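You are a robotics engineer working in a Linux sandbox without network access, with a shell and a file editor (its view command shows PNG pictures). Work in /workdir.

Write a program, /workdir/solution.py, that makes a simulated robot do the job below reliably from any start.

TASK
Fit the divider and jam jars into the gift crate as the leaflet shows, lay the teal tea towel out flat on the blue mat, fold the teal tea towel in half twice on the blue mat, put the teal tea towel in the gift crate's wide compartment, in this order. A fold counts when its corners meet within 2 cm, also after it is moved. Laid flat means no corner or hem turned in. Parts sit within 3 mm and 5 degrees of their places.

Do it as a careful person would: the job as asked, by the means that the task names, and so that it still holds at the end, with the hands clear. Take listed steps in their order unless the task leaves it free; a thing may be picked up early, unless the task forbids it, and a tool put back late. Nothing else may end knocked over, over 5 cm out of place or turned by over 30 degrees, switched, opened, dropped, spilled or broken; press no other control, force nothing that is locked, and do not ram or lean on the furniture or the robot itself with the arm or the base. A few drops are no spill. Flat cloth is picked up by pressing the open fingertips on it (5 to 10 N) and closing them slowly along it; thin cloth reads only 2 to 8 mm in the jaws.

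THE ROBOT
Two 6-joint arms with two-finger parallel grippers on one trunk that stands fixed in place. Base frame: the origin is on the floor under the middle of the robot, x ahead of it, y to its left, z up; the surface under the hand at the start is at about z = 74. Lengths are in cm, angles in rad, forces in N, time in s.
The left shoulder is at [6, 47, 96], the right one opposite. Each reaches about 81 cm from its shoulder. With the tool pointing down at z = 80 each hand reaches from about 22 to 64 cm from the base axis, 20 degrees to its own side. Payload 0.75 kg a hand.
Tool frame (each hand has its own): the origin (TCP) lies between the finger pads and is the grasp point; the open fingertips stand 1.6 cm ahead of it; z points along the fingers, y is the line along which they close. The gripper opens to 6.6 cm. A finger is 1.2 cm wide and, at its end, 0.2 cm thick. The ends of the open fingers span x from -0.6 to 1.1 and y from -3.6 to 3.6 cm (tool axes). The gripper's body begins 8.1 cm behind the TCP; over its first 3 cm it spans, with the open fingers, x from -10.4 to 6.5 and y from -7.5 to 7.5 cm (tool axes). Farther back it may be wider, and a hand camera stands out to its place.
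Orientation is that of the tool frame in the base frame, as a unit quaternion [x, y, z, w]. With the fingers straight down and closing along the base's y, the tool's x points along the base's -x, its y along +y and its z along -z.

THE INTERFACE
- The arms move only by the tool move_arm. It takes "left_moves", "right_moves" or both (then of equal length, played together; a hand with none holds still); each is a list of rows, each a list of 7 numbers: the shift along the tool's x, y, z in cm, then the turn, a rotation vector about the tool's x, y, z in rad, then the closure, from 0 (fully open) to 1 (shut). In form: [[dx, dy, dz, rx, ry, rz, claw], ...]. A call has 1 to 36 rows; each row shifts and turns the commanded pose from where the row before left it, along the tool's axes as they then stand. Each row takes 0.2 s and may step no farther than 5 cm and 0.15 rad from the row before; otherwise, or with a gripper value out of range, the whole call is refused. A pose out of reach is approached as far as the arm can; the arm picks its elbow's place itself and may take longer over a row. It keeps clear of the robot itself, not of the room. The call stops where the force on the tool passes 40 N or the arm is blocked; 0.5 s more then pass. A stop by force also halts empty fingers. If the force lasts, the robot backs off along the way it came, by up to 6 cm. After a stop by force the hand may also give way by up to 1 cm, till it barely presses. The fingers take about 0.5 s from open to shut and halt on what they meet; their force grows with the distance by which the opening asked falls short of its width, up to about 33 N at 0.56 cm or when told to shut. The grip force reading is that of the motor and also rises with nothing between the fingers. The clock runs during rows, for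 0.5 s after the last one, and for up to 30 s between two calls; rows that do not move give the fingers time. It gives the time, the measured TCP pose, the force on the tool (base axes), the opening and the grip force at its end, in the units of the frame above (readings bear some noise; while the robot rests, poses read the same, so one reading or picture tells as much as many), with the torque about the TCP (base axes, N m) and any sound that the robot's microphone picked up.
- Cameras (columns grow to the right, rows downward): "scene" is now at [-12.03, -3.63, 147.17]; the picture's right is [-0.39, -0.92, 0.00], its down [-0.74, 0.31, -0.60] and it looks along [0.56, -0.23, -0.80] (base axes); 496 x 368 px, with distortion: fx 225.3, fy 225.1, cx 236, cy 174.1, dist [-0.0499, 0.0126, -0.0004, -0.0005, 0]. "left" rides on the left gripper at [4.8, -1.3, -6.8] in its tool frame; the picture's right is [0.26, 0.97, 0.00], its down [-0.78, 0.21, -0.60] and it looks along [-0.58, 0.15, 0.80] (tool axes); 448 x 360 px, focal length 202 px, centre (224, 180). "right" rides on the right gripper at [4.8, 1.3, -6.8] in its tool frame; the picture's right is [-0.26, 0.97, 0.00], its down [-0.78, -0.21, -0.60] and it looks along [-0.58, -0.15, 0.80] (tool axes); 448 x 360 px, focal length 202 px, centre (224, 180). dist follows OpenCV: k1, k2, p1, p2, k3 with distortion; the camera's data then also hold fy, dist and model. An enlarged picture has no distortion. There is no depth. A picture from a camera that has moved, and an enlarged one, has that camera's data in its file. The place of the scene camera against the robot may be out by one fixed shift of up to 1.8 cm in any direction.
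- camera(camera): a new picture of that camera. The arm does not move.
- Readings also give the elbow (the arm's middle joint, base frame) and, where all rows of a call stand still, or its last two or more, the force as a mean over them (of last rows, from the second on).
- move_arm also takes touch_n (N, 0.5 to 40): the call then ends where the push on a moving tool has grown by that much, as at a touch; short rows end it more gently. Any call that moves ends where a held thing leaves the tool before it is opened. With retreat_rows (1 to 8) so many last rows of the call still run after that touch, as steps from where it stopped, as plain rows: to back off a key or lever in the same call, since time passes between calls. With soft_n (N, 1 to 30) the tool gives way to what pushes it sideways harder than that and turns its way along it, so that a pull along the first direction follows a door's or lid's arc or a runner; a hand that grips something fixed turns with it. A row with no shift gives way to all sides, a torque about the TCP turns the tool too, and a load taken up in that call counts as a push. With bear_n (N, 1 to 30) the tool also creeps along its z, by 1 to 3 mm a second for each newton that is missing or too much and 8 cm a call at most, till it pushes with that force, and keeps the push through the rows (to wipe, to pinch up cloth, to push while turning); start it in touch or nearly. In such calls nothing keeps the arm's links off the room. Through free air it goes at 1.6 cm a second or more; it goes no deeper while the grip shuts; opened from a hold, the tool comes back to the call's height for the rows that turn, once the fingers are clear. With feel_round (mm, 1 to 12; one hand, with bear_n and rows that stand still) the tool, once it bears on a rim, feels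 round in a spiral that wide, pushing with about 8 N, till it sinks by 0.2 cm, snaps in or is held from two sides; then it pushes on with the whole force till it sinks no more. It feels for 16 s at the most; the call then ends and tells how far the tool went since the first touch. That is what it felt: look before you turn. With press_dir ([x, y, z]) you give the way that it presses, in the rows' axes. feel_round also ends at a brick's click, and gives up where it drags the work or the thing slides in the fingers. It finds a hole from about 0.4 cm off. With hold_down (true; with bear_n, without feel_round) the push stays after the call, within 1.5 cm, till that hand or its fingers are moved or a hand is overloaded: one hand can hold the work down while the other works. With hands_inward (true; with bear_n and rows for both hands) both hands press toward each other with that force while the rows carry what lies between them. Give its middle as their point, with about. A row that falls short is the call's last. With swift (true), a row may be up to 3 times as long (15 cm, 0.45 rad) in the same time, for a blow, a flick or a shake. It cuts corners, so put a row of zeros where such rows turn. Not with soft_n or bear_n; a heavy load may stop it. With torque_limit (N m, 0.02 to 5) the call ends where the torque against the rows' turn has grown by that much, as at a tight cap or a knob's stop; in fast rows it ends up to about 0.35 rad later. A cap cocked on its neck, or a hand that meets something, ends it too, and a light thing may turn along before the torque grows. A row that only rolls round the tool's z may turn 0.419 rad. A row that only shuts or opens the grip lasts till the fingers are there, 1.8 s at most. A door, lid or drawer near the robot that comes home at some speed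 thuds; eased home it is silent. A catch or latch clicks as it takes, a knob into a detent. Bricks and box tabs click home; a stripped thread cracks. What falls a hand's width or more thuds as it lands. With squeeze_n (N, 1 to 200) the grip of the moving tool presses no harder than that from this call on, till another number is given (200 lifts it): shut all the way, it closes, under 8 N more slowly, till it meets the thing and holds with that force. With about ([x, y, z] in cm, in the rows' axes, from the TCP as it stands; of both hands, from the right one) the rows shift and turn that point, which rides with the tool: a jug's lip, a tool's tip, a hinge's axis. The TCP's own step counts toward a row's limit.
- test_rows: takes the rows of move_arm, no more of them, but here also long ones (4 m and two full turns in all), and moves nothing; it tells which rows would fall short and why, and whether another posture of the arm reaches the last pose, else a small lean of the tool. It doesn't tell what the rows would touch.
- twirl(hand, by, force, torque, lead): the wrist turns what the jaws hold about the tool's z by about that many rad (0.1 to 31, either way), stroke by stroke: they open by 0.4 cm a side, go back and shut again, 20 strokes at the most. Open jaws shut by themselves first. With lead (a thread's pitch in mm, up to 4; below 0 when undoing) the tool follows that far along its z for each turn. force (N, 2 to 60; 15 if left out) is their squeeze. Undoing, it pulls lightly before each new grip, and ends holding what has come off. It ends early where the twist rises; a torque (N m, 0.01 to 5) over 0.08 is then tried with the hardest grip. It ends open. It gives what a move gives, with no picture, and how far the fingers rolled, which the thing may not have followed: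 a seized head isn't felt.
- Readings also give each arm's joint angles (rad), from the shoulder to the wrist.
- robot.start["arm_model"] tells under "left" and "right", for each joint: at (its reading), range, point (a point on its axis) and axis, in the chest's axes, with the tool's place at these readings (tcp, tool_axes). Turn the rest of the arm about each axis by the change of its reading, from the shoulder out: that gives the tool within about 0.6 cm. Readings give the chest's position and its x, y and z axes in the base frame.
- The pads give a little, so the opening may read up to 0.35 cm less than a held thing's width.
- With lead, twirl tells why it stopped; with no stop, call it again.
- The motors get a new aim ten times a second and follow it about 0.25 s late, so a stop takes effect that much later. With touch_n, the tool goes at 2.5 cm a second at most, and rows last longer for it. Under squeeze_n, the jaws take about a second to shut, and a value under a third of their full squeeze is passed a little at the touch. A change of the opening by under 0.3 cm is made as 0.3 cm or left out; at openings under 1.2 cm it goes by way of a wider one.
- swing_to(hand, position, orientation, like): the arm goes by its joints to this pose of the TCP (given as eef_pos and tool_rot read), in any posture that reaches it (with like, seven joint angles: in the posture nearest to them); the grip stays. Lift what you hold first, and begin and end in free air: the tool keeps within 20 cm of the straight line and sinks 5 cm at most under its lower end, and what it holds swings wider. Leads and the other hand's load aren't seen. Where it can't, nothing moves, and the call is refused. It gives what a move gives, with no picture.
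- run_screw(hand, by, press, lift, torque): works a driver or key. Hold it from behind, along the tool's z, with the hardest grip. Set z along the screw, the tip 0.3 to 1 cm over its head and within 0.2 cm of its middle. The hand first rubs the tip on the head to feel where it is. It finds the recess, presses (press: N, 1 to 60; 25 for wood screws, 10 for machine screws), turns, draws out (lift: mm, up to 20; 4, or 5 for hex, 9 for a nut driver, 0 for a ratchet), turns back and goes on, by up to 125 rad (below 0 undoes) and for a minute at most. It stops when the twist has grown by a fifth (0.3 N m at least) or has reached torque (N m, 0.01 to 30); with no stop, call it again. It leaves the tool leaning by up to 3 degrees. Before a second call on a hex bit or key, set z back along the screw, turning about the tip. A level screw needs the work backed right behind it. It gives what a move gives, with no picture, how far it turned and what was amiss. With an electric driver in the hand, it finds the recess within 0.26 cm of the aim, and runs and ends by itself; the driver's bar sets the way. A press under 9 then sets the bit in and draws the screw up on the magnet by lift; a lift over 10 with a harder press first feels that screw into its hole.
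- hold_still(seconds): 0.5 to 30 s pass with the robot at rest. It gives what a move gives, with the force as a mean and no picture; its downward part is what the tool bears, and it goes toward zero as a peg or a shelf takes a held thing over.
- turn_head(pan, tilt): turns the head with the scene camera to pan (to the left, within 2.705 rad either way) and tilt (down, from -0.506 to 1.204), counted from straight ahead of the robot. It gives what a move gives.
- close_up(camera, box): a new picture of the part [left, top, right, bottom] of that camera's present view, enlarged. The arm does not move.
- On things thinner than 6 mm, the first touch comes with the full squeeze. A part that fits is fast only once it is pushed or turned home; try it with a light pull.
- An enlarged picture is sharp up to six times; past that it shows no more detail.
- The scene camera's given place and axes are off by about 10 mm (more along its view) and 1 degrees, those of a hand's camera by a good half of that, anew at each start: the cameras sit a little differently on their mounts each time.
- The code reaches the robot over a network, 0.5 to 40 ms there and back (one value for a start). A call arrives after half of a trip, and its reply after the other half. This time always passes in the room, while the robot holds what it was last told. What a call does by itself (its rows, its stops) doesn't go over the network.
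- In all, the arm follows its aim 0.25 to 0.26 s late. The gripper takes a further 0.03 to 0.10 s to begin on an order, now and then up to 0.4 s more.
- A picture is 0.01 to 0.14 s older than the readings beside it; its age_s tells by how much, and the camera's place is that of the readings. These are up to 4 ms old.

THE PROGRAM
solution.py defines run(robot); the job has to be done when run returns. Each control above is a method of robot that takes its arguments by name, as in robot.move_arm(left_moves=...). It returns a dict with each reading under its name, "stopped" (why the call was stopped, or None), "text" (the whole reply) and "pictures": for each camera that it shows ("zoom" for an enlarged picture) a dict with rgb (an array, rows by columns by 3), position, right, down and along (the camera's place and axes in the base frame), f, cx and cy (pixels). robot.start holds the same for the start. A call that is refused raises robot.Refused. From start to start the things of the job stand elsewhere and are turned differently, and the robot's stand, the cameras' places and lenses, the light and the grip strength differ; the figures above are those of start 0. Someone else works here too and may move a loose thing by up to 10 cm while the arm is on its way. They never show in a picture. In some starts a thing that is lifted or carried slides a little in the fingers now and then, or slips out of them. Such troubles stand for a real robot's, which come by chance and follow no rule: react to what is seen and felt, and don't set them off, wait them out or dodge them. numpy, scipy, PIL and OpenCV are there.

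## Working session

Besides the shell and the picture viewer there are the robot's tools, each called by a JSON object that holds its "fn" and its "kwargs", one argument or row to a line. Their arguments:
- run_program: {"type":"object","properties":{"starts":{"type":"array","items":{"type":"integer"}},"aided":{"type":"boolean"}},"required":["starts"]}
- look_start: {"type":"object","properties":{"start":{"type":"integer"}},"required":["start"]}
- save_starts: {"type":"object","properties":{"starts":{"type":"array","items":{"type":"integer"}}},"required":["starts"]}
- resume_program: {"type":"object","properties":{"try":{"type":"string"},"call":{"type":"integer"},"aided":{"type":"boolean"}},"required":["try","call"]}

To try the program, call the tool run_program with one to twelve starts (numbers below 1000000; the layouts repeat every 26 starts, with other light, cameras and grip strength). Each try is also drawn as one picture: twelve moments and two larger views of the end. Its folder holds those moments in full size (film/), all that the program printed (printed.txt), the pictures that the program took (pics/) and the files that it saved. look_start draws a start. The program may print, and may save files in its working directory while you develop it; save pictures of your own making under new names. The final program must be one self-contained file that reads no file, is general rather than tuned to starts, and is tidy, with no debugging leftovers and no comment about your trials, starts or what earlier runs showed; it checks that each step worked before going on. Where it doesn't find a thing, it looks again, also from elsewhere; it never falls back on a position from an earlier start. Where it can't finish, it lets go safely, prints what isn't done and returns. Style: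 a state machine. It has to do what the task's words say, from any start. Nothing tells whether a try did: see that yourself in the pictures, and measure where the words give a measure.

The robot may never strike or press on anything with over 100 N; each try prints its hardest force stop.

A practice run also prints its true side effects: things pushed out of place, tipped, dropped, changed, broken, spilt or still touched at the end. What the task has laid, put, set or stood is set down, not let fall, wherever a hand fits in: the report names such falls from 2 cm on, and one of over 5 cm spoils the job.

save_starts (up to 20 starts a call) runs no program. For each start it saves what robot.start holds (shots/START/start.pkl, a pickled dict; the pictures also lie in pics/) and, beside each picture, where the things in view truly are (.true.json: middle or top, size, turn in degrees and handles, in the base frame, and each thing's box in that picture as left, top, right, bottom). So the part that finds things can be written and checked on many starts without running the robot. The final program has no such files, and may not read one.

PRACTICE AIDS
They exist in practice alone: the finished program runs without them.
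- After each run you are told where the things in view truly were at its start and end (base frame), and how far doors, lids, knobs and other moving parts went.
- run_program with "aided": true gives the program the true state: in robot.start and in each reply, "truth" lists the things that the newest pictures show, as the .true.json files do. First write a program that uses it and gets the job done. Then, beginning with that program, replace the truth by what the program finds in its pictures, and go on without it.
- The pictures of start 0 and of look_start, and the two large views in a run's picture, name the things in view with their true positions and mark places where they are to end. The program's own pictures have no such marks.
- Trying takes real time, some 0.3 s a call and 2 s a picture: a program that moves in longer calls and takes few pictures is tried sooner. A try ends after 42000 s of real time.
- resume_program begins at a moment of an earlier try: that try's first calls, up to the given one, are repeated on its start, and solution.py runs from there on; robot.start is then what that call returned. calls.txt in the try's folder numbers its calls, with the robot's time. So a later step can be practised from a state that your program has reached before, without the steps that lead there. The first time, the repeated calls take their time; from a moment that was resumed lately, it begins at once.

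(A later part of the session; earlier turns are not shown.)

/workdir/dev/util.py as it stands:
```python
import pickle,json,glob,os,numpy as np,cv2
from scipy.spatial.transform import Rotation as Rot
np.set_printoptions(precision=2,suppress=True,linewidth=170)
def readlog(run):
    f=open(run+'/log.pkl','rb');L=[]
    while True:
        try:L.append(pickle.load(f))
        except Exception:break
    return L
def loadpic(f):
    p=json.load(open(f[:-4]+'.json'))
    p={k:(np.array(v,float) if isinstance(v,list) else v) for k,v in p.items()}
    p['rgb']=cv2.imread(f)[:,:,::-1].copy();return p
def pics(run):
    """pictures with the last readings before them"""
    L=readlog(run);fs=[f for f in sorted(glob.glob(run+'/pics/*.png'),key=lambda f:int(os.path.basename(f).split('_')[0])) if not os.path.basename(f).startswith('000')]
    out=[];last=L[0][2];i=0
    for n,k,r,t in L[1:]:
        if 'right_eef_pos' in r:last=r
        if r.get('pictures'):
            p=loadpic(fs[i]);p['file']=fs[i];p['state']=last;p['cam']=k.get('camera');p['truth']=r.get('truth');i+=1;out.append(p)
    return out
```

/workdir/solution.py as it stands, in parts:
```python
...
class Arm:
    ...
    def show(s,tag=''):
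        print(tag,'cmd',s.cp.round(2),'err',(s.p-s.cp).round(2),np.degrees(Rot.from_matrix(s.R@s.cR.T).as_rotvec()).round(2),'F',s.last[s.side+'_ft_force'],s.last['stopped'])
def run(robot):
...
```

View /workdir/tmp/m.png

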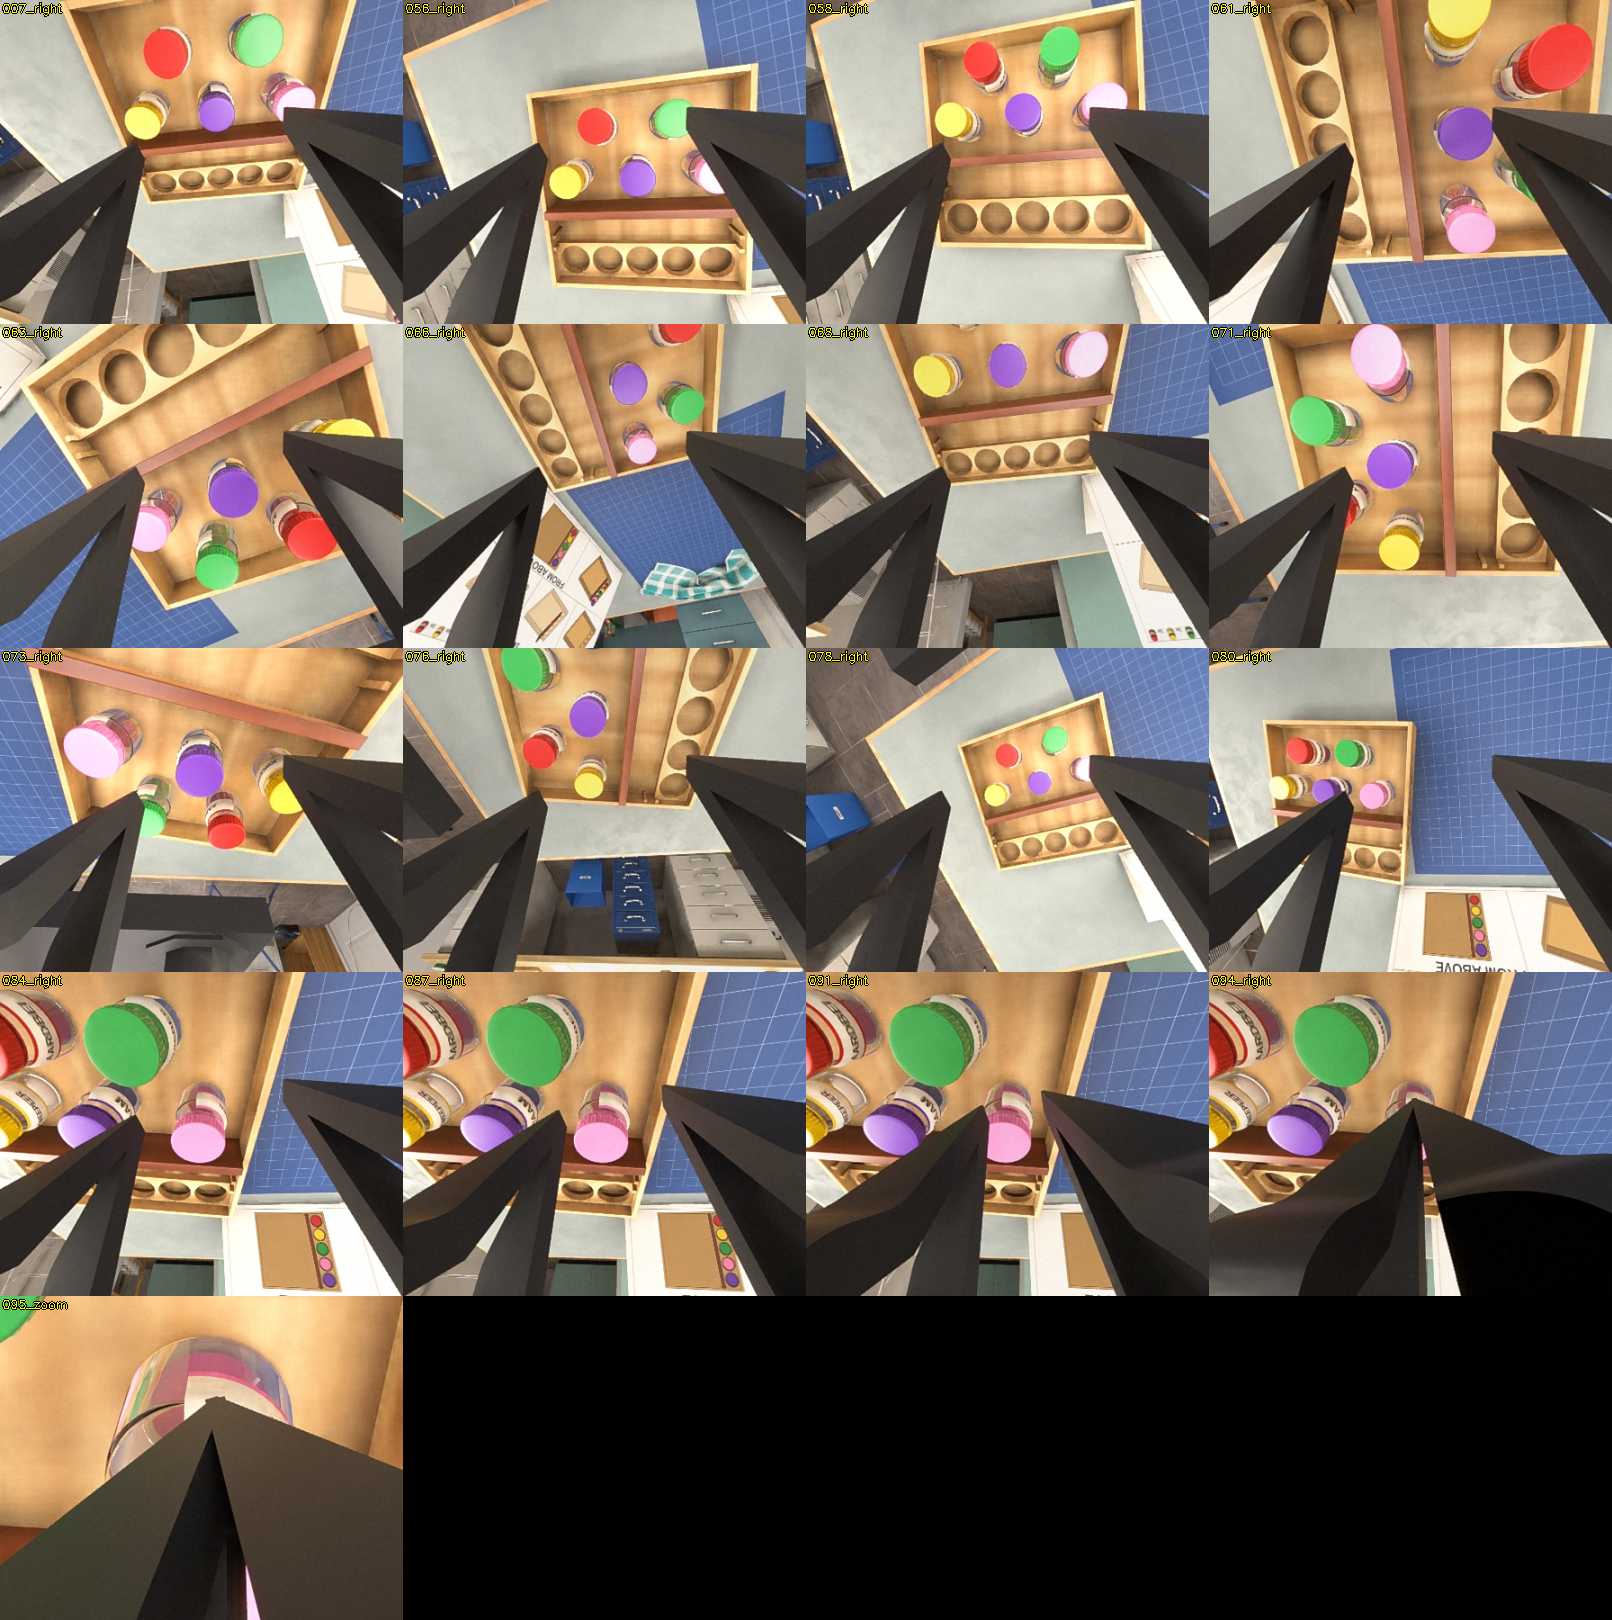

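```bash
cd /workdir; echo $PYTHONPATH; rm tmp/m.png; python3 dev/ba1.py; python3 -c "import cv2,scipy,numpy;print(cv2.__version__,scipy.__version__,numpy.__version__)"; which gcc g++ cc
```

```text
red [9.25 4.58 7.4 ]
yellow [2.71 8.8  7.4 ]
green [ 9.31 -4.45  7.4 ]
pink [ 2.86 -8.74  7.4 ]
purple [ 2.84 -0.01  7.4 ]
4.12.0 1.16.1 2.3.5which: no gcc in (/usr/local/sbin:/usr/local/bin:/usr/sbin:/usr/bin:/sbin:/bin)
which: no g++ in (/usr/local/sbin:/usr/local/bin:/usr/sbin:/usr/bin:/sbin:/bin)
which: no cc in (/usr/local/sbin:/usr/local/bin:/usr/sbin:/usr/bin:/sbin:/bin)
```

View /workdir/tmp/m.png

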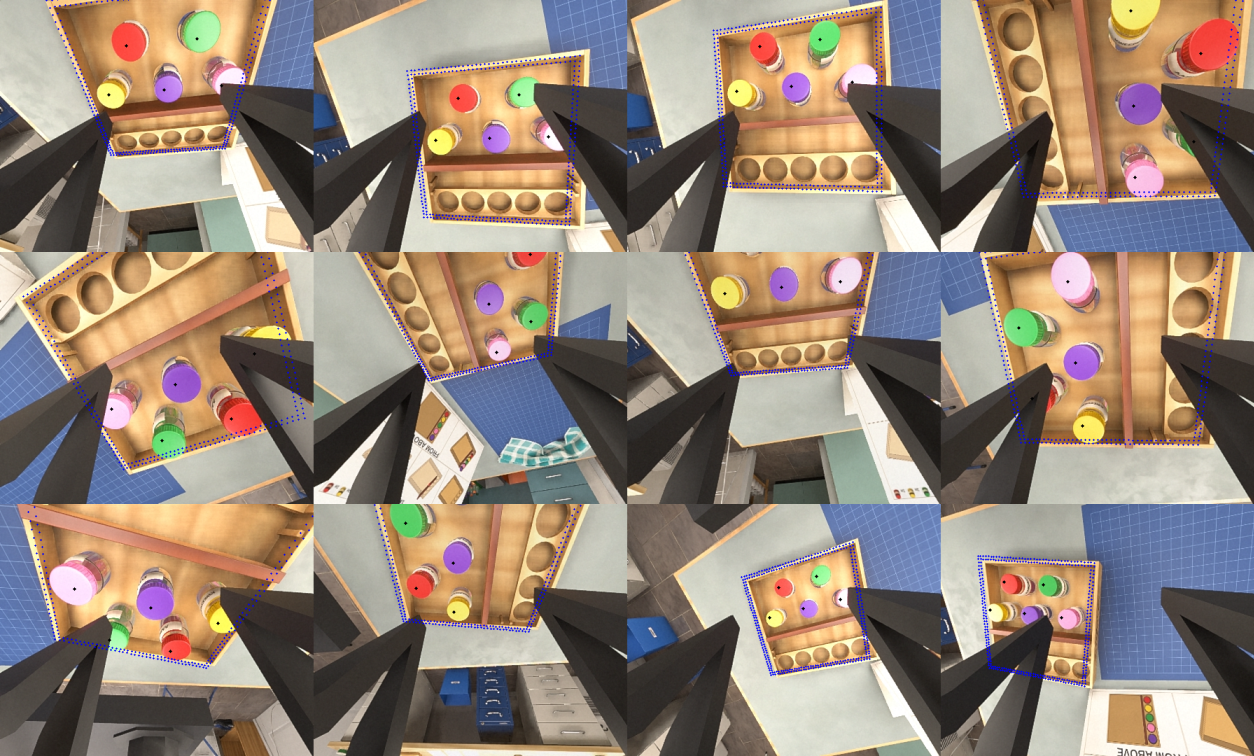

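```bash
cd /workdir; cat > dev/ba2.py <<'E'
from util import *
from scipy.optimize import least_squares
from scipy.ndimage import map_coordinates
P=[p for p in pics('runs/005_start0') if 'zoom' not in p['file']][:13]
for n in (7,9):
    p=loadpic(f'runs/004_start0/pics/00{n}_zoom.png');p['state']=readlog('runs/004_start0')[1][2];P.append(p)
Rc=Rot.from_euler('z',170,degrees=True).as_matrix();tc=np.array([49,-46.1,74])
def cam(p):
    R=np.stack([p['right'],p['down'],p['along']],1);R=Rot.from_matrix(R).as_matrix();return Rc.T@R,Rc.T@(p['position']-tc)
def proj(p,R,t,X):
    c=(X-t)@R;z=np.maximum(c[:,2],.5);return np.stack([p['cx']+p['f']*c[:,0]/z,p['cy']+p['f']*c[:,1]/z],1)
names='px pitch pr zr rx wt lr'.split()
m0=np.array([-11.3,5.3,2.4,2.0,-8.4,.7,2.1])
LID=np.array([[9.3,4.5],[2.8,8.8],[9.3,-4.5],[2.8,-8.8],[2.8,0]])
def model(m):
    px,pitch,pr,zr,rx,wt,lr=m;X=[];T=[];N=[];C=[]
    def line(a,b,n,c,k=30):
        x=np.linspace(a,b,k+2)[1:-1];X.append(x);d=np.array(b,float)-a;T.append(np.tile(d/np.linalg.norm(d),(k,1)));N.append(np.tile(n,(k,1)));C.append(np.full(k,c))
    for s in(-1,1):
        for o,sg,c in((wt/2,-1,0),(-wt/2,1,1)):
            line([s*(14.4+o),-13,4.2],[s*(14.4+o),13,4.2],[s*sg,0,0],c);line([-13.5,s*(13.85+o),4.2],[13.5,s*(13.85+o),4.2],[0,s*sg,0],c)
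    line([rx,-12,zr],[rx,12,zr],[-1,0,0],1)
    a=np.linspace(0,2*np.pi,24,endpoint=False);r=np.stack([np.cos(a),np.sin(a),0*a],1);t=np.stack([-np.sin(a),np.cos(a),0*a],1)
    for k in range(-2,3):X.append([px,k*pitch,zr]+pr*r);T.append(t);N.append(r);C.append(np.full(24,1))
    for l in LID:X.append([*l,7.4]+lr*r);T.append(t);N.append(-r);C.append(np.full(24,2))
    return [np.concatenate(v) for v in(X,T,N,C)]
def match(p,R,t,m,w):
    X,T,N,C=model(m);u=proj(p,R,t,X);tt=proj(p,R,t,X+.05*T)-u;tt/=np.linalg.norm(tt,axis=1)[:,None]+1e-9
    n=np.stack([-tt[:,1],tt[:,0]],1);n*=np.sign(((proj(p,R,t,X+.05*N)-u)*n).sum(1))[:,None]
    s=np.arange(-w-1,w+1.01,.5);Q=u[:,None]+s[None,:,None]*n[:,None]-.5
    im=cv2.GaussianBlur(p['rgb'].astype(np.float32),(0,0),.6)
    V=cv2.remap(im,Q[...,0].astype(np.float32),Q[...,1].astype(np.float32),cv2.INTER_LINEAR)
    G=V[:,2:]-V[:,:-2]
    g=np.where(C[:,None]==0,G@[1,1,-1.],np.where(C[:,None]==1,G@[1,1,0.],np.linalg.norm(G,axis=2)*1.5))
    i=np.clip((g*np.exp(-.5*(s[1:-1]/w)**2)).argmax(1),1,g.shape[1]-2);k=np.arange(len(u))
    a,b,c=g[k,i-1],g[k,i],g[k,i+1];d=s[1:-1][i]+.5*np.clip(.5*(a-c)/(a-2*b+c-1e-9),-1,1)
    ok=(b>10)&(V.max(2).min(1)>70)&(((X-t)@R)[:,2]>2)&~((C==2)&(((X-t)*N).sum(1)>0))
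    return np.where(ok)[0],(u+d[:,None]*n)[ok],n[ok]
def pose(p,x):
    R,t=cam(p);return R@Rot.from_rotvec(x[:3]).as_matrix(),t+R@x[3:]
xs=np.tile([0,-.03,0,0,0,0.],(len(P),1));m=m0.copy();f=1
for it,w in enumerate([8,6,4,3,3,2,2,2,2]):
    M=[match(p,*pose(p,x),m,w*(p['f']/202)**.7) for p,x in zip(P,xs)]
    def res(v):
        mm=v[:7] if it>2 else m;X=model(mm)[0];o=[]
        for j,(p,(i,q,n)) in enumerate(zip(P,M)):
            x=v[8+6*j:14+6*j];pp=dict(p,f=p['f']*(v[7] if it>4 else 1));o+=[((proj(pp,*pose(p,x),X[i])-q)*n).sum(1)/(p['f']/202)**.7,x/[.1,.1,.1,2,2,2]]
        return np.concatenate(o+[(v[:8]-[*m0,1])*.1])
    r=least_squares(res,np.r_[m,f,xs.ravel()],loss='cauchy',f_scale=w/5,max_nfev=8);m=r.x[:7];f=r.x[7];xs=r.x[8:].reshape(-1,6)
    print(it,m,round(f,4),np.median(abs(r.fun)).round(3))
ims=[]
for p,x in zip(P,xs):
    R,t=pose(p,x);s=p['state'];Rt=Rot.from_quat(s['right_tool_rot']).as_matrix();pt=np.array(s['right_eef_pos'])
    R0,t0=cam(p);D=Rc@R@R0.T@Rc.T;tcp=Rc@t+tc+D@(pt-p['position'])
    print(np.array(s['right_joint angles']),'rot(base)',np.degrees(Rot.from_matrix(D).as_rotvec()),'rot(tool)',np.degrees(Rt.T@Rot.from_matrix(D).as_rotvec()),'tcp b',tcp-pt,'t',Rt.T@(tcp-pt))
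    im=cv2.resize(p['rgb'][:,:,::-1],None,fx=2,fy=2,interpolation=cv2.INTER_CUBIC)
    for u in proj(dict(p,f=p['f']*f),R,t,model(m)[0]):cv2.circle(im,tuple(np.clip(u*2-.5,-999,9999).round().astype(int).tolist()),1,(255,0,0),-1)
    ims.append(im)
pickle.dump([(dict(p,f=p['f']*f),*pose(p,x)) for p,x in zip(P,xs)],open('tmp/ba.pkl','wb'))
cv2.imwrite('tmp/m.png',np.hstack([ims[4],ims[-1]]))
E
time python3 dev/ba2.py
```

```text
Traceback (most recent call last):
  File "/workdir/dev/ba2.py", line 6, in <module>
    p=loadpic(f'runs/004_start0/pics/00{n}_zoom.png');p['state']=readlog('runs/004_start0')[1][2];P.append(p)
                                                                 ~~~~~~~^^^^^^^^^^^^^^^^^^^
  File "/workdir/dev/util.py", line 5, in readlog
    f=open(run+'/log.pkl','rb');L=[]
FileNotFoundError: [Errno 2] No such file or directory: 'runs/004_start0/log.pkl'

real	0m0.435s
user	0m0.524s
sys	0m0.075s
```

View /workdir/tmp/m.png

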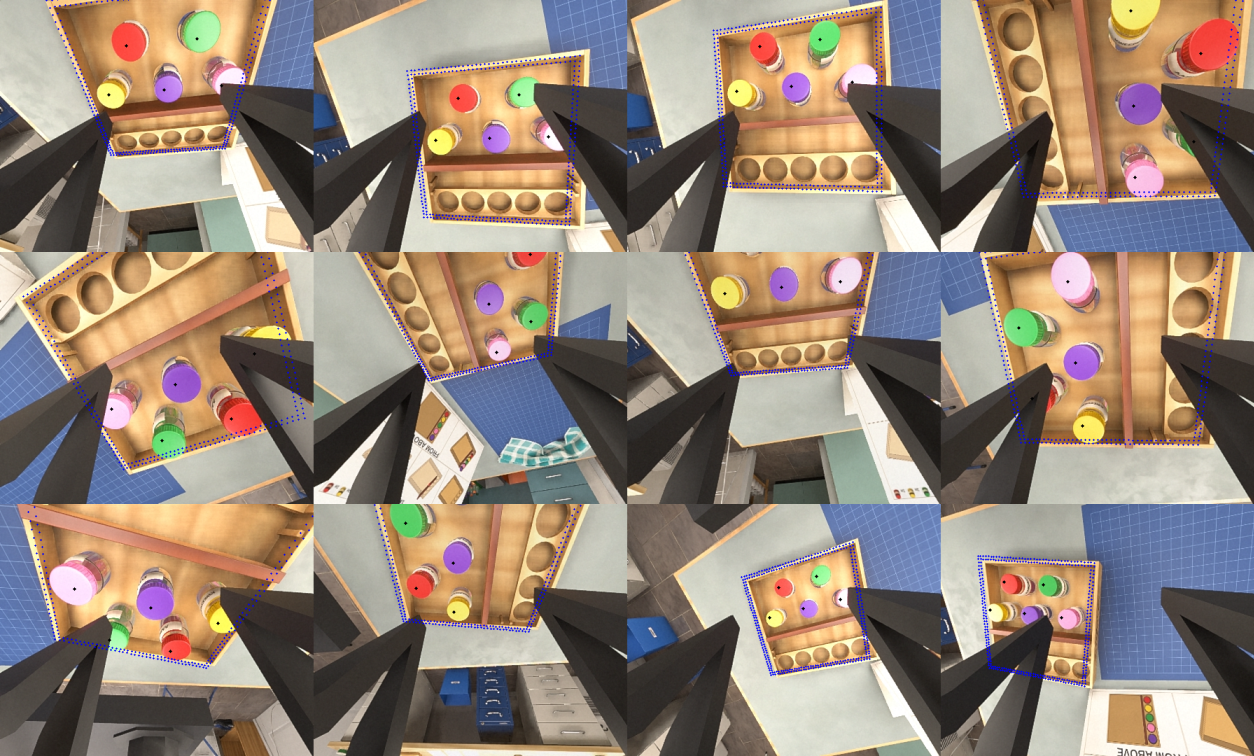

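```bash
cd /workdir; sed -i "s#readlog('runs/004_start0')\[1\]\[2\]#readlog('runs/005_start0')[1][2]#" dev/ba2.py; time python3 dev/ba2.py
```

```text
0 [-11.3   5.3   2.4   2.   -8.4   0.7   2.1] 1.0 1.316
1 [-11.3   5.3   2.4   2.   -8.4   0.7   2.1] 1.0 0.72
2 [-11.3   5.3   2.4   2.   -8.4   0.7   2.1] 1.0 0.447
3 [-11.16   5.29   2.39   2.59  -8.28   0.7    2.06] 1.0 0.177
4 [-11.14   5.3    2.39   2.63  -8.26   0.7    2.07] 1.0 0.169
5 [-11.15   5.3    2.4    2.62  -8.27   0.7    2.06] 1.0003 0.143
6 [-11.15   5.3    2.39   2.61  -8.27   0.7    2.06] 1.0001 0.138
7 [-11.15   5.3    2.4    2.61  -8.27   0.69   2.06] 0.9998 0.134
8 [-11.15   5.3    2.4    2.61  -8.27   0.69   2.06] 0.9998 0.133
[0.03 0.06 0.   1.85 0.   1.22 0.02] rot(base) [-0.1   0.88 -2.28] rot(tool) [0.12 0.87 2.28] tcp b [ 0.5  -0.57 -0.96] t [-0.49 -0.57  0.97]
[0.02 0.38 0.   1.49 0.01 1.76 0.02] rot(base) [-1.18  0.67 -2.08] rot(tool) [0.05 0.67 2.39] tcp b [ 0.   -0.53 -0.89] t [-0.42 -0.53  0.79]
[0.02 0.86 0.   0.7  0.01 2.18 0.02] rot(base) [-1.36  0.8  -1.99] rot(tool) [0.02 0.8  2.41] tcp b [-0.17 -0.55 -0.84] t [-0.33 -0.56  0.79]
[ 0.2   0.43  0.    1.6  -0.41  1.24 -1.2 ] rot(base) [-2.59 -1.46  0.31] rot(tool) [1.47 2.58 0.34] tcp b [ 0.51  0.36 -0.61] t [-0.57 -0.52  0.41]
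[ 0.1   0.2   0.    1.97 -0.29  0.65 -2.5 ] rot(base) [-1.06 -1.69 -1.73] rot(tool) [-1.06  1.94  1.45] tcp b [0.24 0.4  0.09] t [ 0.11 -0.46 -0.05]
[ 0.03  0.26  0.    1.43 -0.    1.45 -1.38] rot(base) [-0.02  1.02 -2.25] rot(tool) [-1.    0.2   2.24] tcp b [ 0.65  0.43 -1.  ] t [-0.53 -0.56  1.  ]
[ 0.02  0.26  0.    1.43 -0.    1.45  0.02] rot(base) [-0.21  0.83 -2.25] rot(tool) [0.22 0.83 2.25] tcp b [ 0.48 -0.54 -0.99] t [-0.47 -0.54  1.  ]
[-0.15  0.38  0.    1.63  0.42  1.21  1.24] rot(base) [ 0.04  1.66 -1.61] rot(tool) [0.92 0.04 2.12] tcp b [-0.59  0.03 -1.02] t [-0.35 -0.6   0.94]
[0.02 0.35 0.   1.65 0.01 1.14 2.81] rot(base) [-0.24  1.24 -2.22] rot(tool) [ 0.18 -1.23  2.23] tcp b [-0.7   0.38 -0.98] t [-0.54 -0.59  0.98]
[0.02 0.29 0.   1.43 0.   1.45 1.43] rot(base) [-0.42  0.99 -2.35] rot(tool) [ 1.03 -0.18  2.37] tcp b [-0.54 -0.6  -0.95] t [-0.5  -0.6   0.97]
[0.   0.42 0.   0.96 0.06 2.19 0.22] rot(base) [-1.08  0.83 -2.1 ] rot(tool) [0.25 0.69 2.39] tcp b [-0.14 -0.58 -0.92] t [-0.37 -0.56  0.87]
[0.46 0.73 0.   0.66 0.09 2.19 0.35] rot(base) [-1.47  0.39 -2.11] rot(tool) [0.38 0.74 2.46] tcp b [ 0.29 -0.84 -0.88] t [-0.54 -0.82  0.77]
[ 0.35  0.27  0.    1.91 -0.09  0.94  0.24] rot(base) [-0.42  0.61 -2.32] rot(tool) [0.4  0.83 2.25] tcp b [ 0.71 -0.69 -0.92] t [-0.56 -0.73  1.  ]
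[ 0.18 -0.15  0.    1.57  0.    1.74  0.18] rot(base) [-0.34  0.76 -2.36] rot(tool) [0.31 0.76 2.36] tcp b [ 0.47 -0.64 -0.98] t [-0.48 -0.64  0.98]
[ 0.18 -0.15  0.    1.57  0.    1.74  0.18] rot(base) [  5.44   1.45 -12.68] rot(tool) [-5.59  1.46 12.61] tcp b [-0.14  0.24  0.17] t [ 0.14  0.24 -0.17]
real	0m8.364s
user	0m13.251s
sys	0m0.156s
```

```bash
cd /workdir; cat > dev/kin0.py <<'E'
from util import *
from scipy.optimize import least_squares
class Kin:
    def __init__(s,m):
        k=[0,1,3,4,5,6];s.q0=np.array(m['at'])[k];s.pt=np.array(m['point'])[k]+[0,0,96];s.ax=np.array(m['axis'])[k];s.ax/=np.linalg.norm(s.ax,axis=1)[:,None]
        s.p0=np.array(m['tcp'])+[0,0,96];s.R0=Rot.from_matrix(np.array(m['tool_axes']).T).as_matrix()
    def fk(s,q):
        p,R=s.p0,s.R0
        for j in range(5,-1,-1):
            Q=Rot.from_rotvec(s.ax[j]*(q[j]-s.q0[j])).as_matrix();p=s.pt[j]+Q@(p-s.pt[j]);R=Q@R
        return p,R
    def ik(s,p,R,q):
        def f(q):
            a,B=s.fk(q);return np.r_[a-p,20*Rot.from_matrix(B@R.T).as_rotvec()]
        return least_squares(f,q).x
if __name__=='__main__':
    L=readlog('runs/005_start0');st=L[0][2];K=Kin(st['arm_model']['right'])
    for side in('left','right'):
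        k=Kin(st['arm_model'][side]);print(side,k.fk(np.zeros(6)))
        pts=[]
        for j in range(6):
            p,a=k.pt[j],k.ax[j]
            for i in range(j-1,-1,-1):
                Q=Rot.from_rotvec(-k.ax[i]*k.q0[i]).as_matrix();p=k.pt[i]+Q@(p-k.pt[i]);a=Q@a
            print(j,p,a)
    cp=np.array(st['right_eef_pos']);cR=Rot.from_quat(st['right_tool_rot']).as_matrix();qp=K.q0
    for i,(n,k,r,t) in enumerate(L[1:68]):
        if 'right_moves' not in k:continue
        for row in k['right_moves']:cp=cp+cR@row[:3];cR=cR@Rot.from_rotvec(row[3:6]).as_matrix()
        q=np.array(r['right_joint angles'])[[0,1,3,4,5,6]];qc=K.ik(cp,cR,q)
        if i<6 or i>44 or i%3==0:print(i,'dq',((q-qp)*1000).round(),'e',((q-qc)*1000).round(),'fk',K.fk(q)[0]-r['right_eef_pos'])
        qp=q
E
python3 dev/kin0.py
```

```text
left (array([ 11.96,  47.  , 175.97]), array([[ 1.,  0., -0.],
       [-0.,  1.,  0.],
       [ 0., -0.,  1.]]))
0 [ 6.  47.  91.2] [ 0.  0. -1.]
1 [ 6. 47. 96.] [-0.  1.  0.]
2 [ 11.96  47.   126.  ] [-0.  1.  0.]
3 [ 11.96  47.   146.  ] [-0. -0. -1.]
4 [ 11.97  47.   156.  ] [-0.  1. -0.]
5 [ 11.97  47.   166.47] [-0. -0. -1.]
right (array([ 11.95, -47.  , 175.97]), array([[ 1., -0., -0.],
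       [ 0.,  1.,  0.],
       [ 0., -0.,  1.]]))
0 [  6.   -47.    91.19] [0. 0. 1.]
1 [  6. -47.  96.] [0. 1. 0.]
2 [ 11.95 -47.   126.  ] [0. 1. 0.]
3 [ 11.95 -47.   146.  ] [0. 0. 1.]
4 [ 11.96 -47.   156.  ] [0. 1. 0.]
5 [ 11.96 -47.   166.47] [0. 0. 1.]
1 dq [-1. -0. -0. -0. -0. -1.] e [-1. -1.  0. -0. -0.  0.] fk [ 0.02 -0.03  0.01]
2 dq [0. 0. 0. 0. 0. 0.] e [-1. -1.  0. -0. -0.  0.] fk [ 0.02 -0.03  0.01]
3 dq [0. 0. 0. 0. 0. 0.] e [-1. -1.  0. -0. -0.  0.] fk [ 0.02 -0.03  0.01]
4 dq [-155.  207.  285.    2. -515. -159.] e [  2.  -8. -12.   2.   8.  -3.] fk [-0.02  0.01 -0.01]
6 dq [ 0.  2.  0.  0. -2.  0.] e [  2.  -6. -12.   2.   6.  -3.] fk [ 0.    0.01 -0.  ]
9 dq [0. 2. 0. 0. 0. 0.] e [ 2. -7. -8.  2.  5. -3.] fk [-0.01  0.01  0.01]
12 dq [ 0.  4.  0.  0.  0. -1.] e [ 1. -7.  4.  2.  1. -3.] fk [0.04 0.   0.02]
15 dq [ 0.  0.  0.  0. -2.  0.] e [ 0.  3. -8.  2.  3. -4.] fk [0.02 0.01 0.  ]
18 dq [ 0.  0.  5.  0. -3.  0.] e [ 0. 12. -8.  2.  3. -4.] fk [-0.01  0.03 -0.03]
21 dq [ 1.  0.  4.  0. -2.  1.] e [ -5.  12.  -3.   2.   1. -11.] fk [ 0.   -0.04 -0.05]
24 dq [0. 0. 0. 0. 0. 0.] e [ 4. 12. -3.  2.  1. -3.] fk [-0.01  0.03 -0.05]
27 dq [-4.  0.  0.  0.  0. -3.] e [ 1. 13. -4.  2.  1. -3.] fk [-0.02 -0.03 -0.05]
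30 dq [-2.  0.  0.  0.  2.  0.] e [-1. 15.  0.  2. -4. -4.] fk [-0.03 -0.02 -0.05]
33 dq [0. 0. 0. 0. 0. 0.] e [-1. 15.  2.  2. -2. -5.] fk [-0.   -0.02  0.  ]
36 dq [ 0.  0.  0.  0. -3.  0.] e [-1. 13. -4.  2.  3. -5.] fk [-0.03 -0.03 -0.05]
39 dq [0. 0. 0. 0. 0. 0.] e [-1. 10. -8.  2.  6. -0.] fk [-0.01 -0.03 -0.04]
42 dq [ 0.  0.  0.  0.  0. -5.] e [-1. 10. -8.  2.  6.  7.] fk [-0.01 -0.03 -0.04]
45 dq [0. 0. 0. 0. 0. 3.] e [-1. 10. -8.  2.  6. -6.] fk [-0.01 -0.03 -0.04]
46 dq [0. 0. 0. 0. 0. 0.] e [ -1.  10.  -8.   2.   6. -11.] fk [-0.01 -0.03 -0.04]
47 dq [   0.  309. -376.    7.  551.    7.] e [ -1. -10.  11.  -2.  -8.  -3.] fk [ 0.01 -0.01 -0.01]
49 dq [  -4.  475. -790.    5.  415.    4.] e [ -0. -53. 101.   2. -55.  -0.] fk [ 0.02 -0.05 -0.01]
51 dq [  180.  -422.   897.  -428.  -933. -1224.] e [ 0. 16. 14.  1. -5. 16.] fk [-0.03 -0.01  0.01]
53 dq [  -94.  -240.   366.   128.  -594. -1293.] e [  5.   7.  21. -12. -13.  20.] fk [ 0.01 -0.02 -0.02]
55 dq [ -77.   62. -534.  283.  798. 1114.] e [  3. -29.  42.  -2. -20.  -4.] fk [-0.01  0.04  0.02]
57 dq [  -3.    5.   -5.    1.    5. 1399.] e [  0. -24.  37.  -2. -15.  -5.] fk [ 0.01 -0.02 -0.04]
59 dq [-175.  122.  201.  423. -241. 1222.] e [  1. -24.  25.  -1. -15. -14.] fk [-0.   -0.01  0.02]
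61 dq [ 169.  -35.   19. -411.  -68. 1567.] e [ -6. -22.  42.  10. -22. -16.] fk [-0.01 -0.01 -0.01]
63 dq [    4.   -58.  -213.    -7.   306. -1377.] e [ -2.   5.  44.   2. -17.   7.] fk [-0.04 -0.02 -0.03]
65 dq [  -19.   130.  -473.    53.   740. -1206.] e [ -19.  -84.  169.   42. -157.  196.] fk [-0.03  0.03 -0.  ]
```

```bash
cd /workdir; cat > dev/rib.py <<'E'
from util import *
B=pickle.load(open('tmp/ba.pkl','rb'))
def proj(p,R,t,X):
    c=(X-t)@R;z=np.maximum(c[:,2],.5);return np.stack([p['cx']+p['f']*c[:,0]/z,p['cy']+p['f']*c[:,1]/z],1)
ims=[]
# rectify onto the wall's inner face (x,z) and onto rib face plane
for j,s,y in[(4,-1,13.5),(3,-1,13.5),(7,1,13.5),(13,1,13.5),(13,-1,13.5),(8,-1,13.5)]:
    p,R,t=B[j];c=proj(p,R,t,np.array([[-7.6,s*13.2,2.6]]))[0];k=12 if j!=13 else 10
    M=np.array([[k,0,200-k*(c[0]-.5)],[0,k,220-k*(c[1]-.5)]]);im=cv2.warpAffine(p['rgb'][:,:,::-1],M,(400,440),flags=cv2.INTER_CUBIC)
    for x0,x1 in[(-8.65,-8.25),(-6.95,-6.55)]:
        for a,b in [((x0,13.5,3.6),(x0,12.9,3.6)),((x1,13.5,3.6),(x1,12.9,3.6)),((x0,12.9,3.6),(x1,12.9,3.6)),((x1,12.9,3.6),(x1,12.9,.6))]:
            u=(proj(p,R,t,np.array([a,b])*[1,s,1])-c)*k+[200,220];cv2.line(im,tuple(u[0].astype(int).tolist()),tuple(u[1].astype(int).tolist()),(255,0,0),1)
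    ims.append(im)
cv2.imwrite('tmp/m.png',np.vstack([np.hstack(ims[:3]),np.hstack(ims[3:])]))
E
python3 dev/rib.py
```

```text
(no output)
```

View /workdir/tmp/m.png

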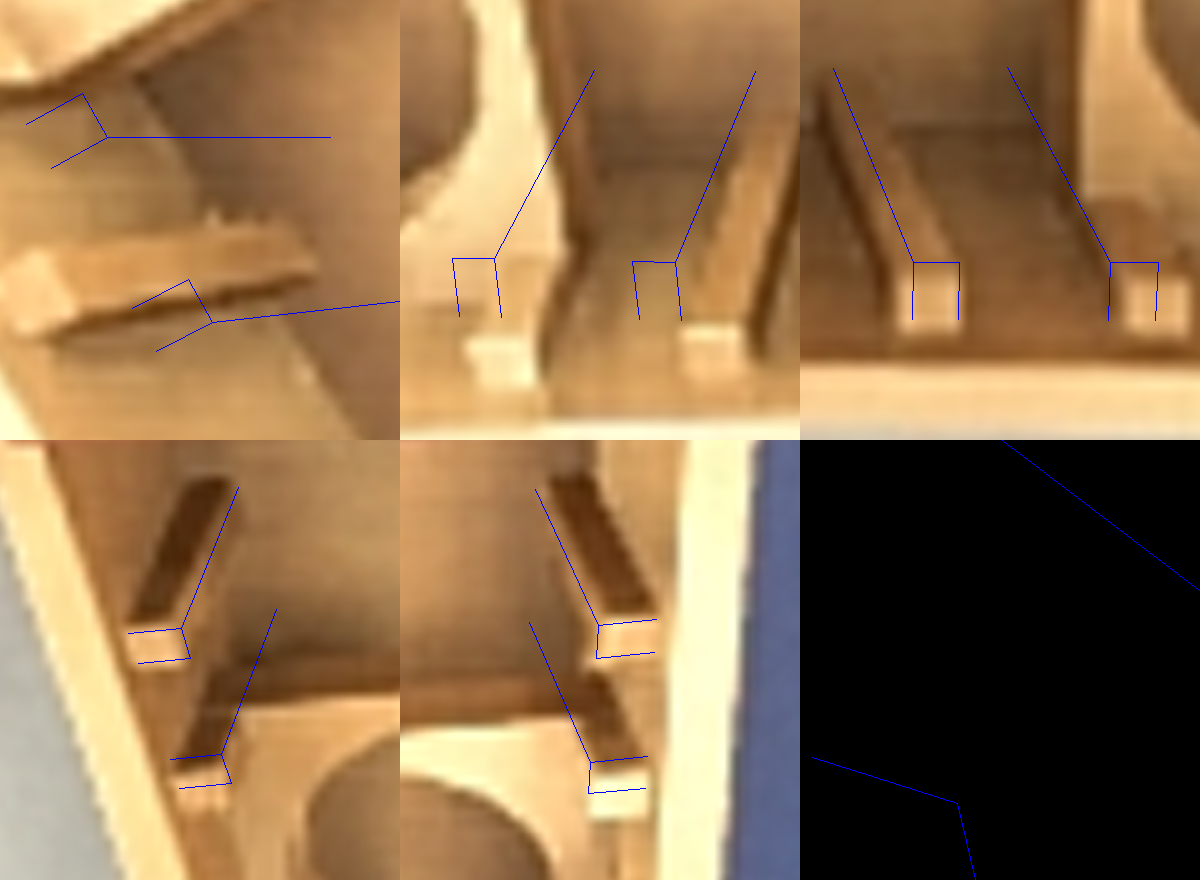

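```bash
cd /workdir; mkdir -p src; cat > src/10_core.py <<'E'
import cv2
import numpy as np
from scipy import ndimage
from scipy.optimize import least_squares
from scipy.spatial.transform import Rotation

TABLE_Z = 74.0
UP = np.array([0.0, 0.0, 1.0])


class Retry(Exception):
    """A step did not work; the state machine decides what to try next."""


# ---------------------------------------------------------------- geometry

def unit(v):
    v = np.asarray(v, float)
    return v / (np.linalg.norm(v, axis=-1, keepdims=True) + 1e-12)


def dist(a, b):
    return float(np.linalg.norm(np.subtract(a, b)))


def wrap(angle):
    return (angle + np.pi) % (2 * np.pi) - np.pi


def heading(v):
    return float(np.arctan2(v[1], v[0]))


def along(angle):
    return np.array([np.cos(angle), np.sin(angle)])


def at(xy, z):
    return np.array([xy[0], xy[1], z], float)


def turn(rotvec):
    return Rotation.from_rotvec(rotvec).as_matrix()


def rotvec_of(matrix):
    return Rotation.from_matrix(matrix).as_rotvec()


def rot_y(angle):
    c, s = np.cos(angle), np.sin(angle)
    return np.array([[c, 0, s], [0, 1, 0], [-s, 0, c]])


def rot_z(angle):
    c, s = np.cos(angle), np.sin(angle)
    return np.array([[c, -s, 0], [s, c, 0], [0, 0, 1]])


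def pointing_down(yaw, lean=(0.0, 0.0)):
    """Tool axes with the hand camera facing `yaw`; the fingertips lean toward the vector `lean` by its length."""
    return turn([lean[1], -lean[0], 0.0]) @ rot_z(yaw) @ np.diag([-1.0, 1.0, -1.0])


class Pose:
    """A rigid frame: origin p and axes R (columns)."""

    def __init__(self, p=(0.0, 0.0, 0.0), R=np.eye(3)):
        self.p, self.R = np.array(p, float), np.array(R, float)

    def __matmul__(self, other):
        return Pose(self.p + self.R @ other.p, self.R @ other.R)

    def __call__(self, points):
        return np.asarray(points, float) @ self.R.T + self.p

    def inv(self):
        return Pose(-self.R.T @ self.p, self.R.T)

    def shifted(self, by):
        return Pose(self.p + by, self.R)

    def nudged(self, x):
        """This frame turned by x[:3] and shifted by x[3:], both in its own axes."""
        return self @ Pose(x[3:], turn(x[:3]))

    def offset_from(self, other):
        d = other.inv() @ self
        return np.r_[rotvec_of(d.R), d.p]

    @property
    def yaw(self):
        return heading(self.R[:, 0])


# ---------------------------------------------------------------- arms

UPPER_ARM = np.array([5.955, 0.0, 30.0])
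FOREARM, HAND_LENGTH = 30.0, 19.97
FINGERTIP = 1.6
FULL_OPENING = 6.6
JOINT_LOW = np.array([-2.9, -1.7, 0.50, -2.0, 0.15, -2.9])
JOINT_HIGH = np.array([2.9, 1.18, 3.0, 2.0, 2.14, 2.9])
MAX_ROWS = 36


class Arm:
    """Kinematics and state of one arm. Its joints trail the command by their friction, which `rows` leads."""

    def __init__(self, side, start):
        self.side = side
        model = start["arm_model"][side]
        self.shoulder = np.add(start["chest position"], model["point"][1])
        mirror = np.sign(model["axis"][0][2])
        self.signs = np.array([mirror, 1, 1, mirror, 1, mirror])
        self.friction = np.array([0.003, 0.009, 0.009, 0.005, 0.005, 0.006])
        self.lead = np.zeros(6)
        self.claw = 0.0
        self.aim = None
        self.read(start)

    def forward(self, q):
        upper = rot_z(q[0]) @ rot_y(q[1])
        fore = upper @ rot_y(q[2])
        R = fore @ rot_z(q[3]) @ rot_y(q[4]) @ rot_z(q[5])
        return Pose(self.shoulder + upper @ UPPER_ARM + FOREARM * fore[:, 2] + HAND_LENGTH * R[:, 2], R)

    def inverse(self, pose):
        w = pose.p - HAND_LENGTH * pose.R[:, 2] - self.shoulder
        upper, crank = np.linalg.norm(UPPER_ARM), np.arctan2(UPPER_ARM[0], UPPER_ARM[2])
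        bend = np.arccos(np.clip((w @ w - upper ** 2 - FOREARM ** 2) / (2 * upper * FOREARM), -1, 1))
        lift = np.arctan2(np.hypot(w[0], w[1]), w[2]) - np.arctan2(FOREARM * np.sin(bend),
                                                                   upper + FOREARM * np.cos(bend))
        q = [heading(w), lift - crank, bend + crank]
        m = (rot_z(q[0]) @ rot_y(q[1] + q[2])).T @ pose.R
        return np.array(q + [np.arctan2(m[1, 2], m[0, 2]), np.arccos(np.clip(m[2, 2], -1, 1)),
                             np.arctan2(m[2, 1], -m[2, 0])])

    def margin(self, pose):
        """How far (rad) the nearest joint stays from its end at this pose; below zero it is out of reach."""
        q = self.inverse(pose)
        return float(np.minimum(q - JOINT_LOW, JOINT_HIGH - q).min())

    def read(self, reply):
        self.q = np.delete(reply[self.side + "_joint angles"], 2) * self.signs
        self.pose = Pose(reply[self.side + "_eef_pos"], self.forward(self.q).R)
        self.width = reply[self.side + "_width"]
        self.force = np.array(reply[self.side + "_ft_force"])
        if self.aim is not None:
            self.lead = np.clip(self.aim - self.q, -self.friction, self.friction)
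        self.aim = self.q + self.lead

    def line(self, a, b, count):
        """Poses on the straight line from a to b, turning the way the joints would."""
        qa, qb = self.inverse(a), self.inverse(b)
        return [Pose(a.p + t * (b.p - a.p), self.forward(qa + t * (qb - qa)).R)
                for t in np.arange(1, count + 1) / count]

    def steps(self, a, b, step):
        spin = np.abs(self.inverse(b) - self.inverse(a))
        angle = max(np.linalg.norm(rotvec_of(a.R.T @ b.R)), spin[5] - spin[0])
        return max(1, int(np.ceil(max(dist(a.p, b.p) / step, angle / min(0.11, 0.06 * step)))))

    def rows(self, poses, claw):
        """The rows that take the tool through these poses."""
        rows, here, q, lead = [], self.forward(self.aim), self.inverse(self.pose), self.lead
        trim = self.q - q
        for pose in poses:
            goal = self.inverse(pose)
            need = goal - q
            lead = np.where(np.abs(need) > 0.0007, np.sign(need) * self.friction, lead)
            q = goal
            self.aim = goal + trim + lead
            there = self.forward(self.aim)
            x = there.offset_from(here)
            parts = int(max(np.linalg.norm(x[:3]) / 0.149, np.linalg.norm(x[3:]) / 4.95)) + 1
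            for k in range(parts):
                rows.append([*turn(-x[:3] * k / parts) @ x[3:] / parts, *x[:3] / parts, claw])
            here = there
        self.claw = claw
        return [[float(v) for v in row] for row in rows]


def claw_for(opening):
    return float(np.clip(1 - opening / FULL_OPENING, 0, 1))


class Body:
    """The robot's two arms and head."""

    def __init__(self, robot):
        self.robot = robot
        self.left, self.right = Arm("left", robot.start), Arm("right", robot.start)
        self.arms = (self.left, self.right)
        self.reply = robot.start

    def note(self, reply):
        self.reply = reply
        for arm in self.arms:
            arm.read(reply)
        return reply

    def send(self, rows, **options):
        """Plays {arm: rows}; gives the reason for a stop, or None."""
        count = max(len(r) for r in rows.values())
        rows = {arm.side + "_moves": r + [[0.0] * 6 + [arm.claw]] * (count - len(r)) for arm, r in rows.items()}
        for first in range(0, count, MAX_ROWS):
            reply = self.robot.move_arm(**{k: r[first:first + MAX_ROWS] for k, r in rows.items()}, **options)
            if reply["stopped"]:
                break
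        return self.note(reply)["stopped"]

    def move(self, routes, step=3.5, opening=None, **options):
        """Takes each arm of {arm: [poses]} through its poses on straight lines, all in step."""
        paths = {arm: [] for arm in routes}
        last = {arm: arm.pose for arm in routes}
        for goals in zip(*routes.values()):
            count = max(arm.steps(last[arm], goal, step) for arm, goal in zip(routes, goals))
            for arm, goal in zip(routes, goals):
                paths[arm] += arm.line(last[arm], goal, count)
                last[arm] = goal
        return self.send({arm: arm.rows(path, arm.claw if opening is None else claw_for(opening))
                          for arm, path in paths.items()}, **options)

    def go(self, arm, *poses, **options):
        return self.move({arm: poses}, **options)

    def grip(self, arms, opening, count=1, wait=0, **options):
        """Brings the fingers to this opening over `count` rows."""
        rows = {}
        for arm in arms:
            claws = np.linspace(arm.claw, claw_for(opening), count + 1)[1:].tolist() + [claw_for(opening)] * wait
            rows[arm] = [[0.0] * 6 + [claw] for claw in claws]
            arm.claw = claws[-1]
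        return self.send(rows, **options)

    def learn_friction(self):
        """Swings all joints a little to and fro: what a joint loses on the way back is twice its friction."""
        swing = np.array([0.06, -0.06, -0.06, 0.06, 0.06, 0.06])
        reached = []
        for sign in (1, -1):
            rows = {}
            for arm in self.arms:
                poses = [arm.forward(arm.aim + sign * swing * t) for t in np.linspace(0, 1, 7)]
                rows[arm] = [np.roll(b.offset_from(a), 3).tolist() + [arm.claw] for a, b in zip(poses, poses[1:])]
                arm.aim = arm.aim + sign * swing
            self.send(rows)
            reached.append([arm.q for arm in self.arms])
        for arm, out, back in zip(self.arms, *reached):
            lost = np.abs(swing) - np.abs(out - back)
            arm.friction = np.clip(0.45 * lost, 0.3 * arm.friction, 2.0 * arm.friction)
            arm.lead = -np.sign(swing) * arm.friction
            arm.aim = arm.q + arm.lead
E
cat > dev/logwrap.py <<'E'


import pickle as _pk, time as _tm
np.set_printoptions(precision=2, suppress=True, linewidth=170)
class _Log:
    def __init__(s, robot):
        s.r = robot; s.start = robot.start; s.Refused = robot.Refused; s.f = open('log.pkl', 'wb'); s.n = 0
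        s.truth = robot.start.get('truth')
        _pk.dump(('start', {}, s.strip(robot.start), 0), s.f)
    def strip(s, r):
        r = dict(r); r['pictures'] = {c: {k: v for k, v in p.items() if k != 'rgb'} for c, p in r.get('pictures', {}).items()}; return r
    def __getattr__(s, name):
        def f(**k):
            t = _tm.time(); s.n += 1; r = getattr(s.r, name)(**k); s.truth = r.get('truth')
            _pk.dump((name, k, s.strip(r), _tm.time() - t), s.f); s.f.flush(); return r
        return f
    def thing(s, name):
        return next((t for t in s.truth or [] if name in t['name']), None)
E
cat > dev/e2.py <<'E'
def run(robot):
    robot=_Log(robot); b=Body(robot); L,R=b.arms
    b.move({L:[Pose([32,40,100],pointing_down(0))],R:[Pose([32,-40,100],pointing_down(0))]})
    b.learn_friction(); print(L.friction*1000,R.friction*1000)
    robot.turn_head(pan=0.1,tilt=0.9)
    def snap(tag=''):
        robot.close_up(camera='scene',box=[150,70,390,250]); t=robot.thing('towel')
        print(robot.n,tag,'w',L.width,R.width,t and {k:v for k,v in t.items() if k not in('name','box','corners')})
    snap()
    c=np.array(robot.thing('towel')['own_corners']); m=np.array(robot.thing('towel')['centre'])
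    def reach(arm,tip,yaw):
        for l in np.arange(0,1,.03):
            Rm=pointing_down(yaw,l*unit((tip-arm.shoulder)[:2])); P=Pose(tip-FINGERTIP*Rm[:,2],Rm)
            if arm.margin(P)>.05: return P
        print('unreachable',tip)
    g={}
    for arm,k,inw in((L,0,unit([-.45,.9])),(R,3,unit([.4,.9]))):
        tip=at(c[k][:2]+2*inw,74.2); yaw=heading(tip-arm.shoulder); g[arm]=reach(arm,tip,yaw); print(g[arm].p,g[arm].R[:,2])
    for arm in (L,R):
        P=g[arm]
        b.go(arm,P.shifted([0,0,10]),opening=3.0); robot.camera(camera=arm.side)
        b.go(arm,P.shifted([0,0,3]),step=1.5); print('err',arm.pose.p-P.p-[0,0,3]); robot.camera(camera=arm.side)
        b.go(arm,P.shifted([0,0,1]),step=1); print('err',arm.pose.p-P.p-[0,0,1])
        s=b.grip([arm],3.0,count=8,bear_n=6); print('bear',arm.pose.p-P.p,s,b.reply['text'][-300:]); robot.camera(camera=arm.side)
        s=b.grip([arm],0,count=10,wait=2,bear_n=6); print('shut',arm.pose.p-P.p,s,arm.width); robot.camera(camera=arm.side)
        b.go(arm,arm.pose.shifted([0,0,4]),step=1); robot.camera(camera=arm.side); snap('lifted')
    def both(pl,pr,**k):
        s=b.move({L:[reach(L,np.array(pl,float),-.6)],R:[reach(R,np.array(pr,float),.6)]},**k); snap(str(s)); print('   F',L.force,R.force)
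    both([50,12,92],[36,-6,92],step=2)
    both([44,10,110],[44,-20,110],step=2)
    both([44,13,112],[44,-23,112],step=2)
    both([44,15,112],[44,-25,112],step=2)
E
cat src/10_core.py dev/logwrap.py dev/e2.py > solution.py
```

```text
(no output)
```

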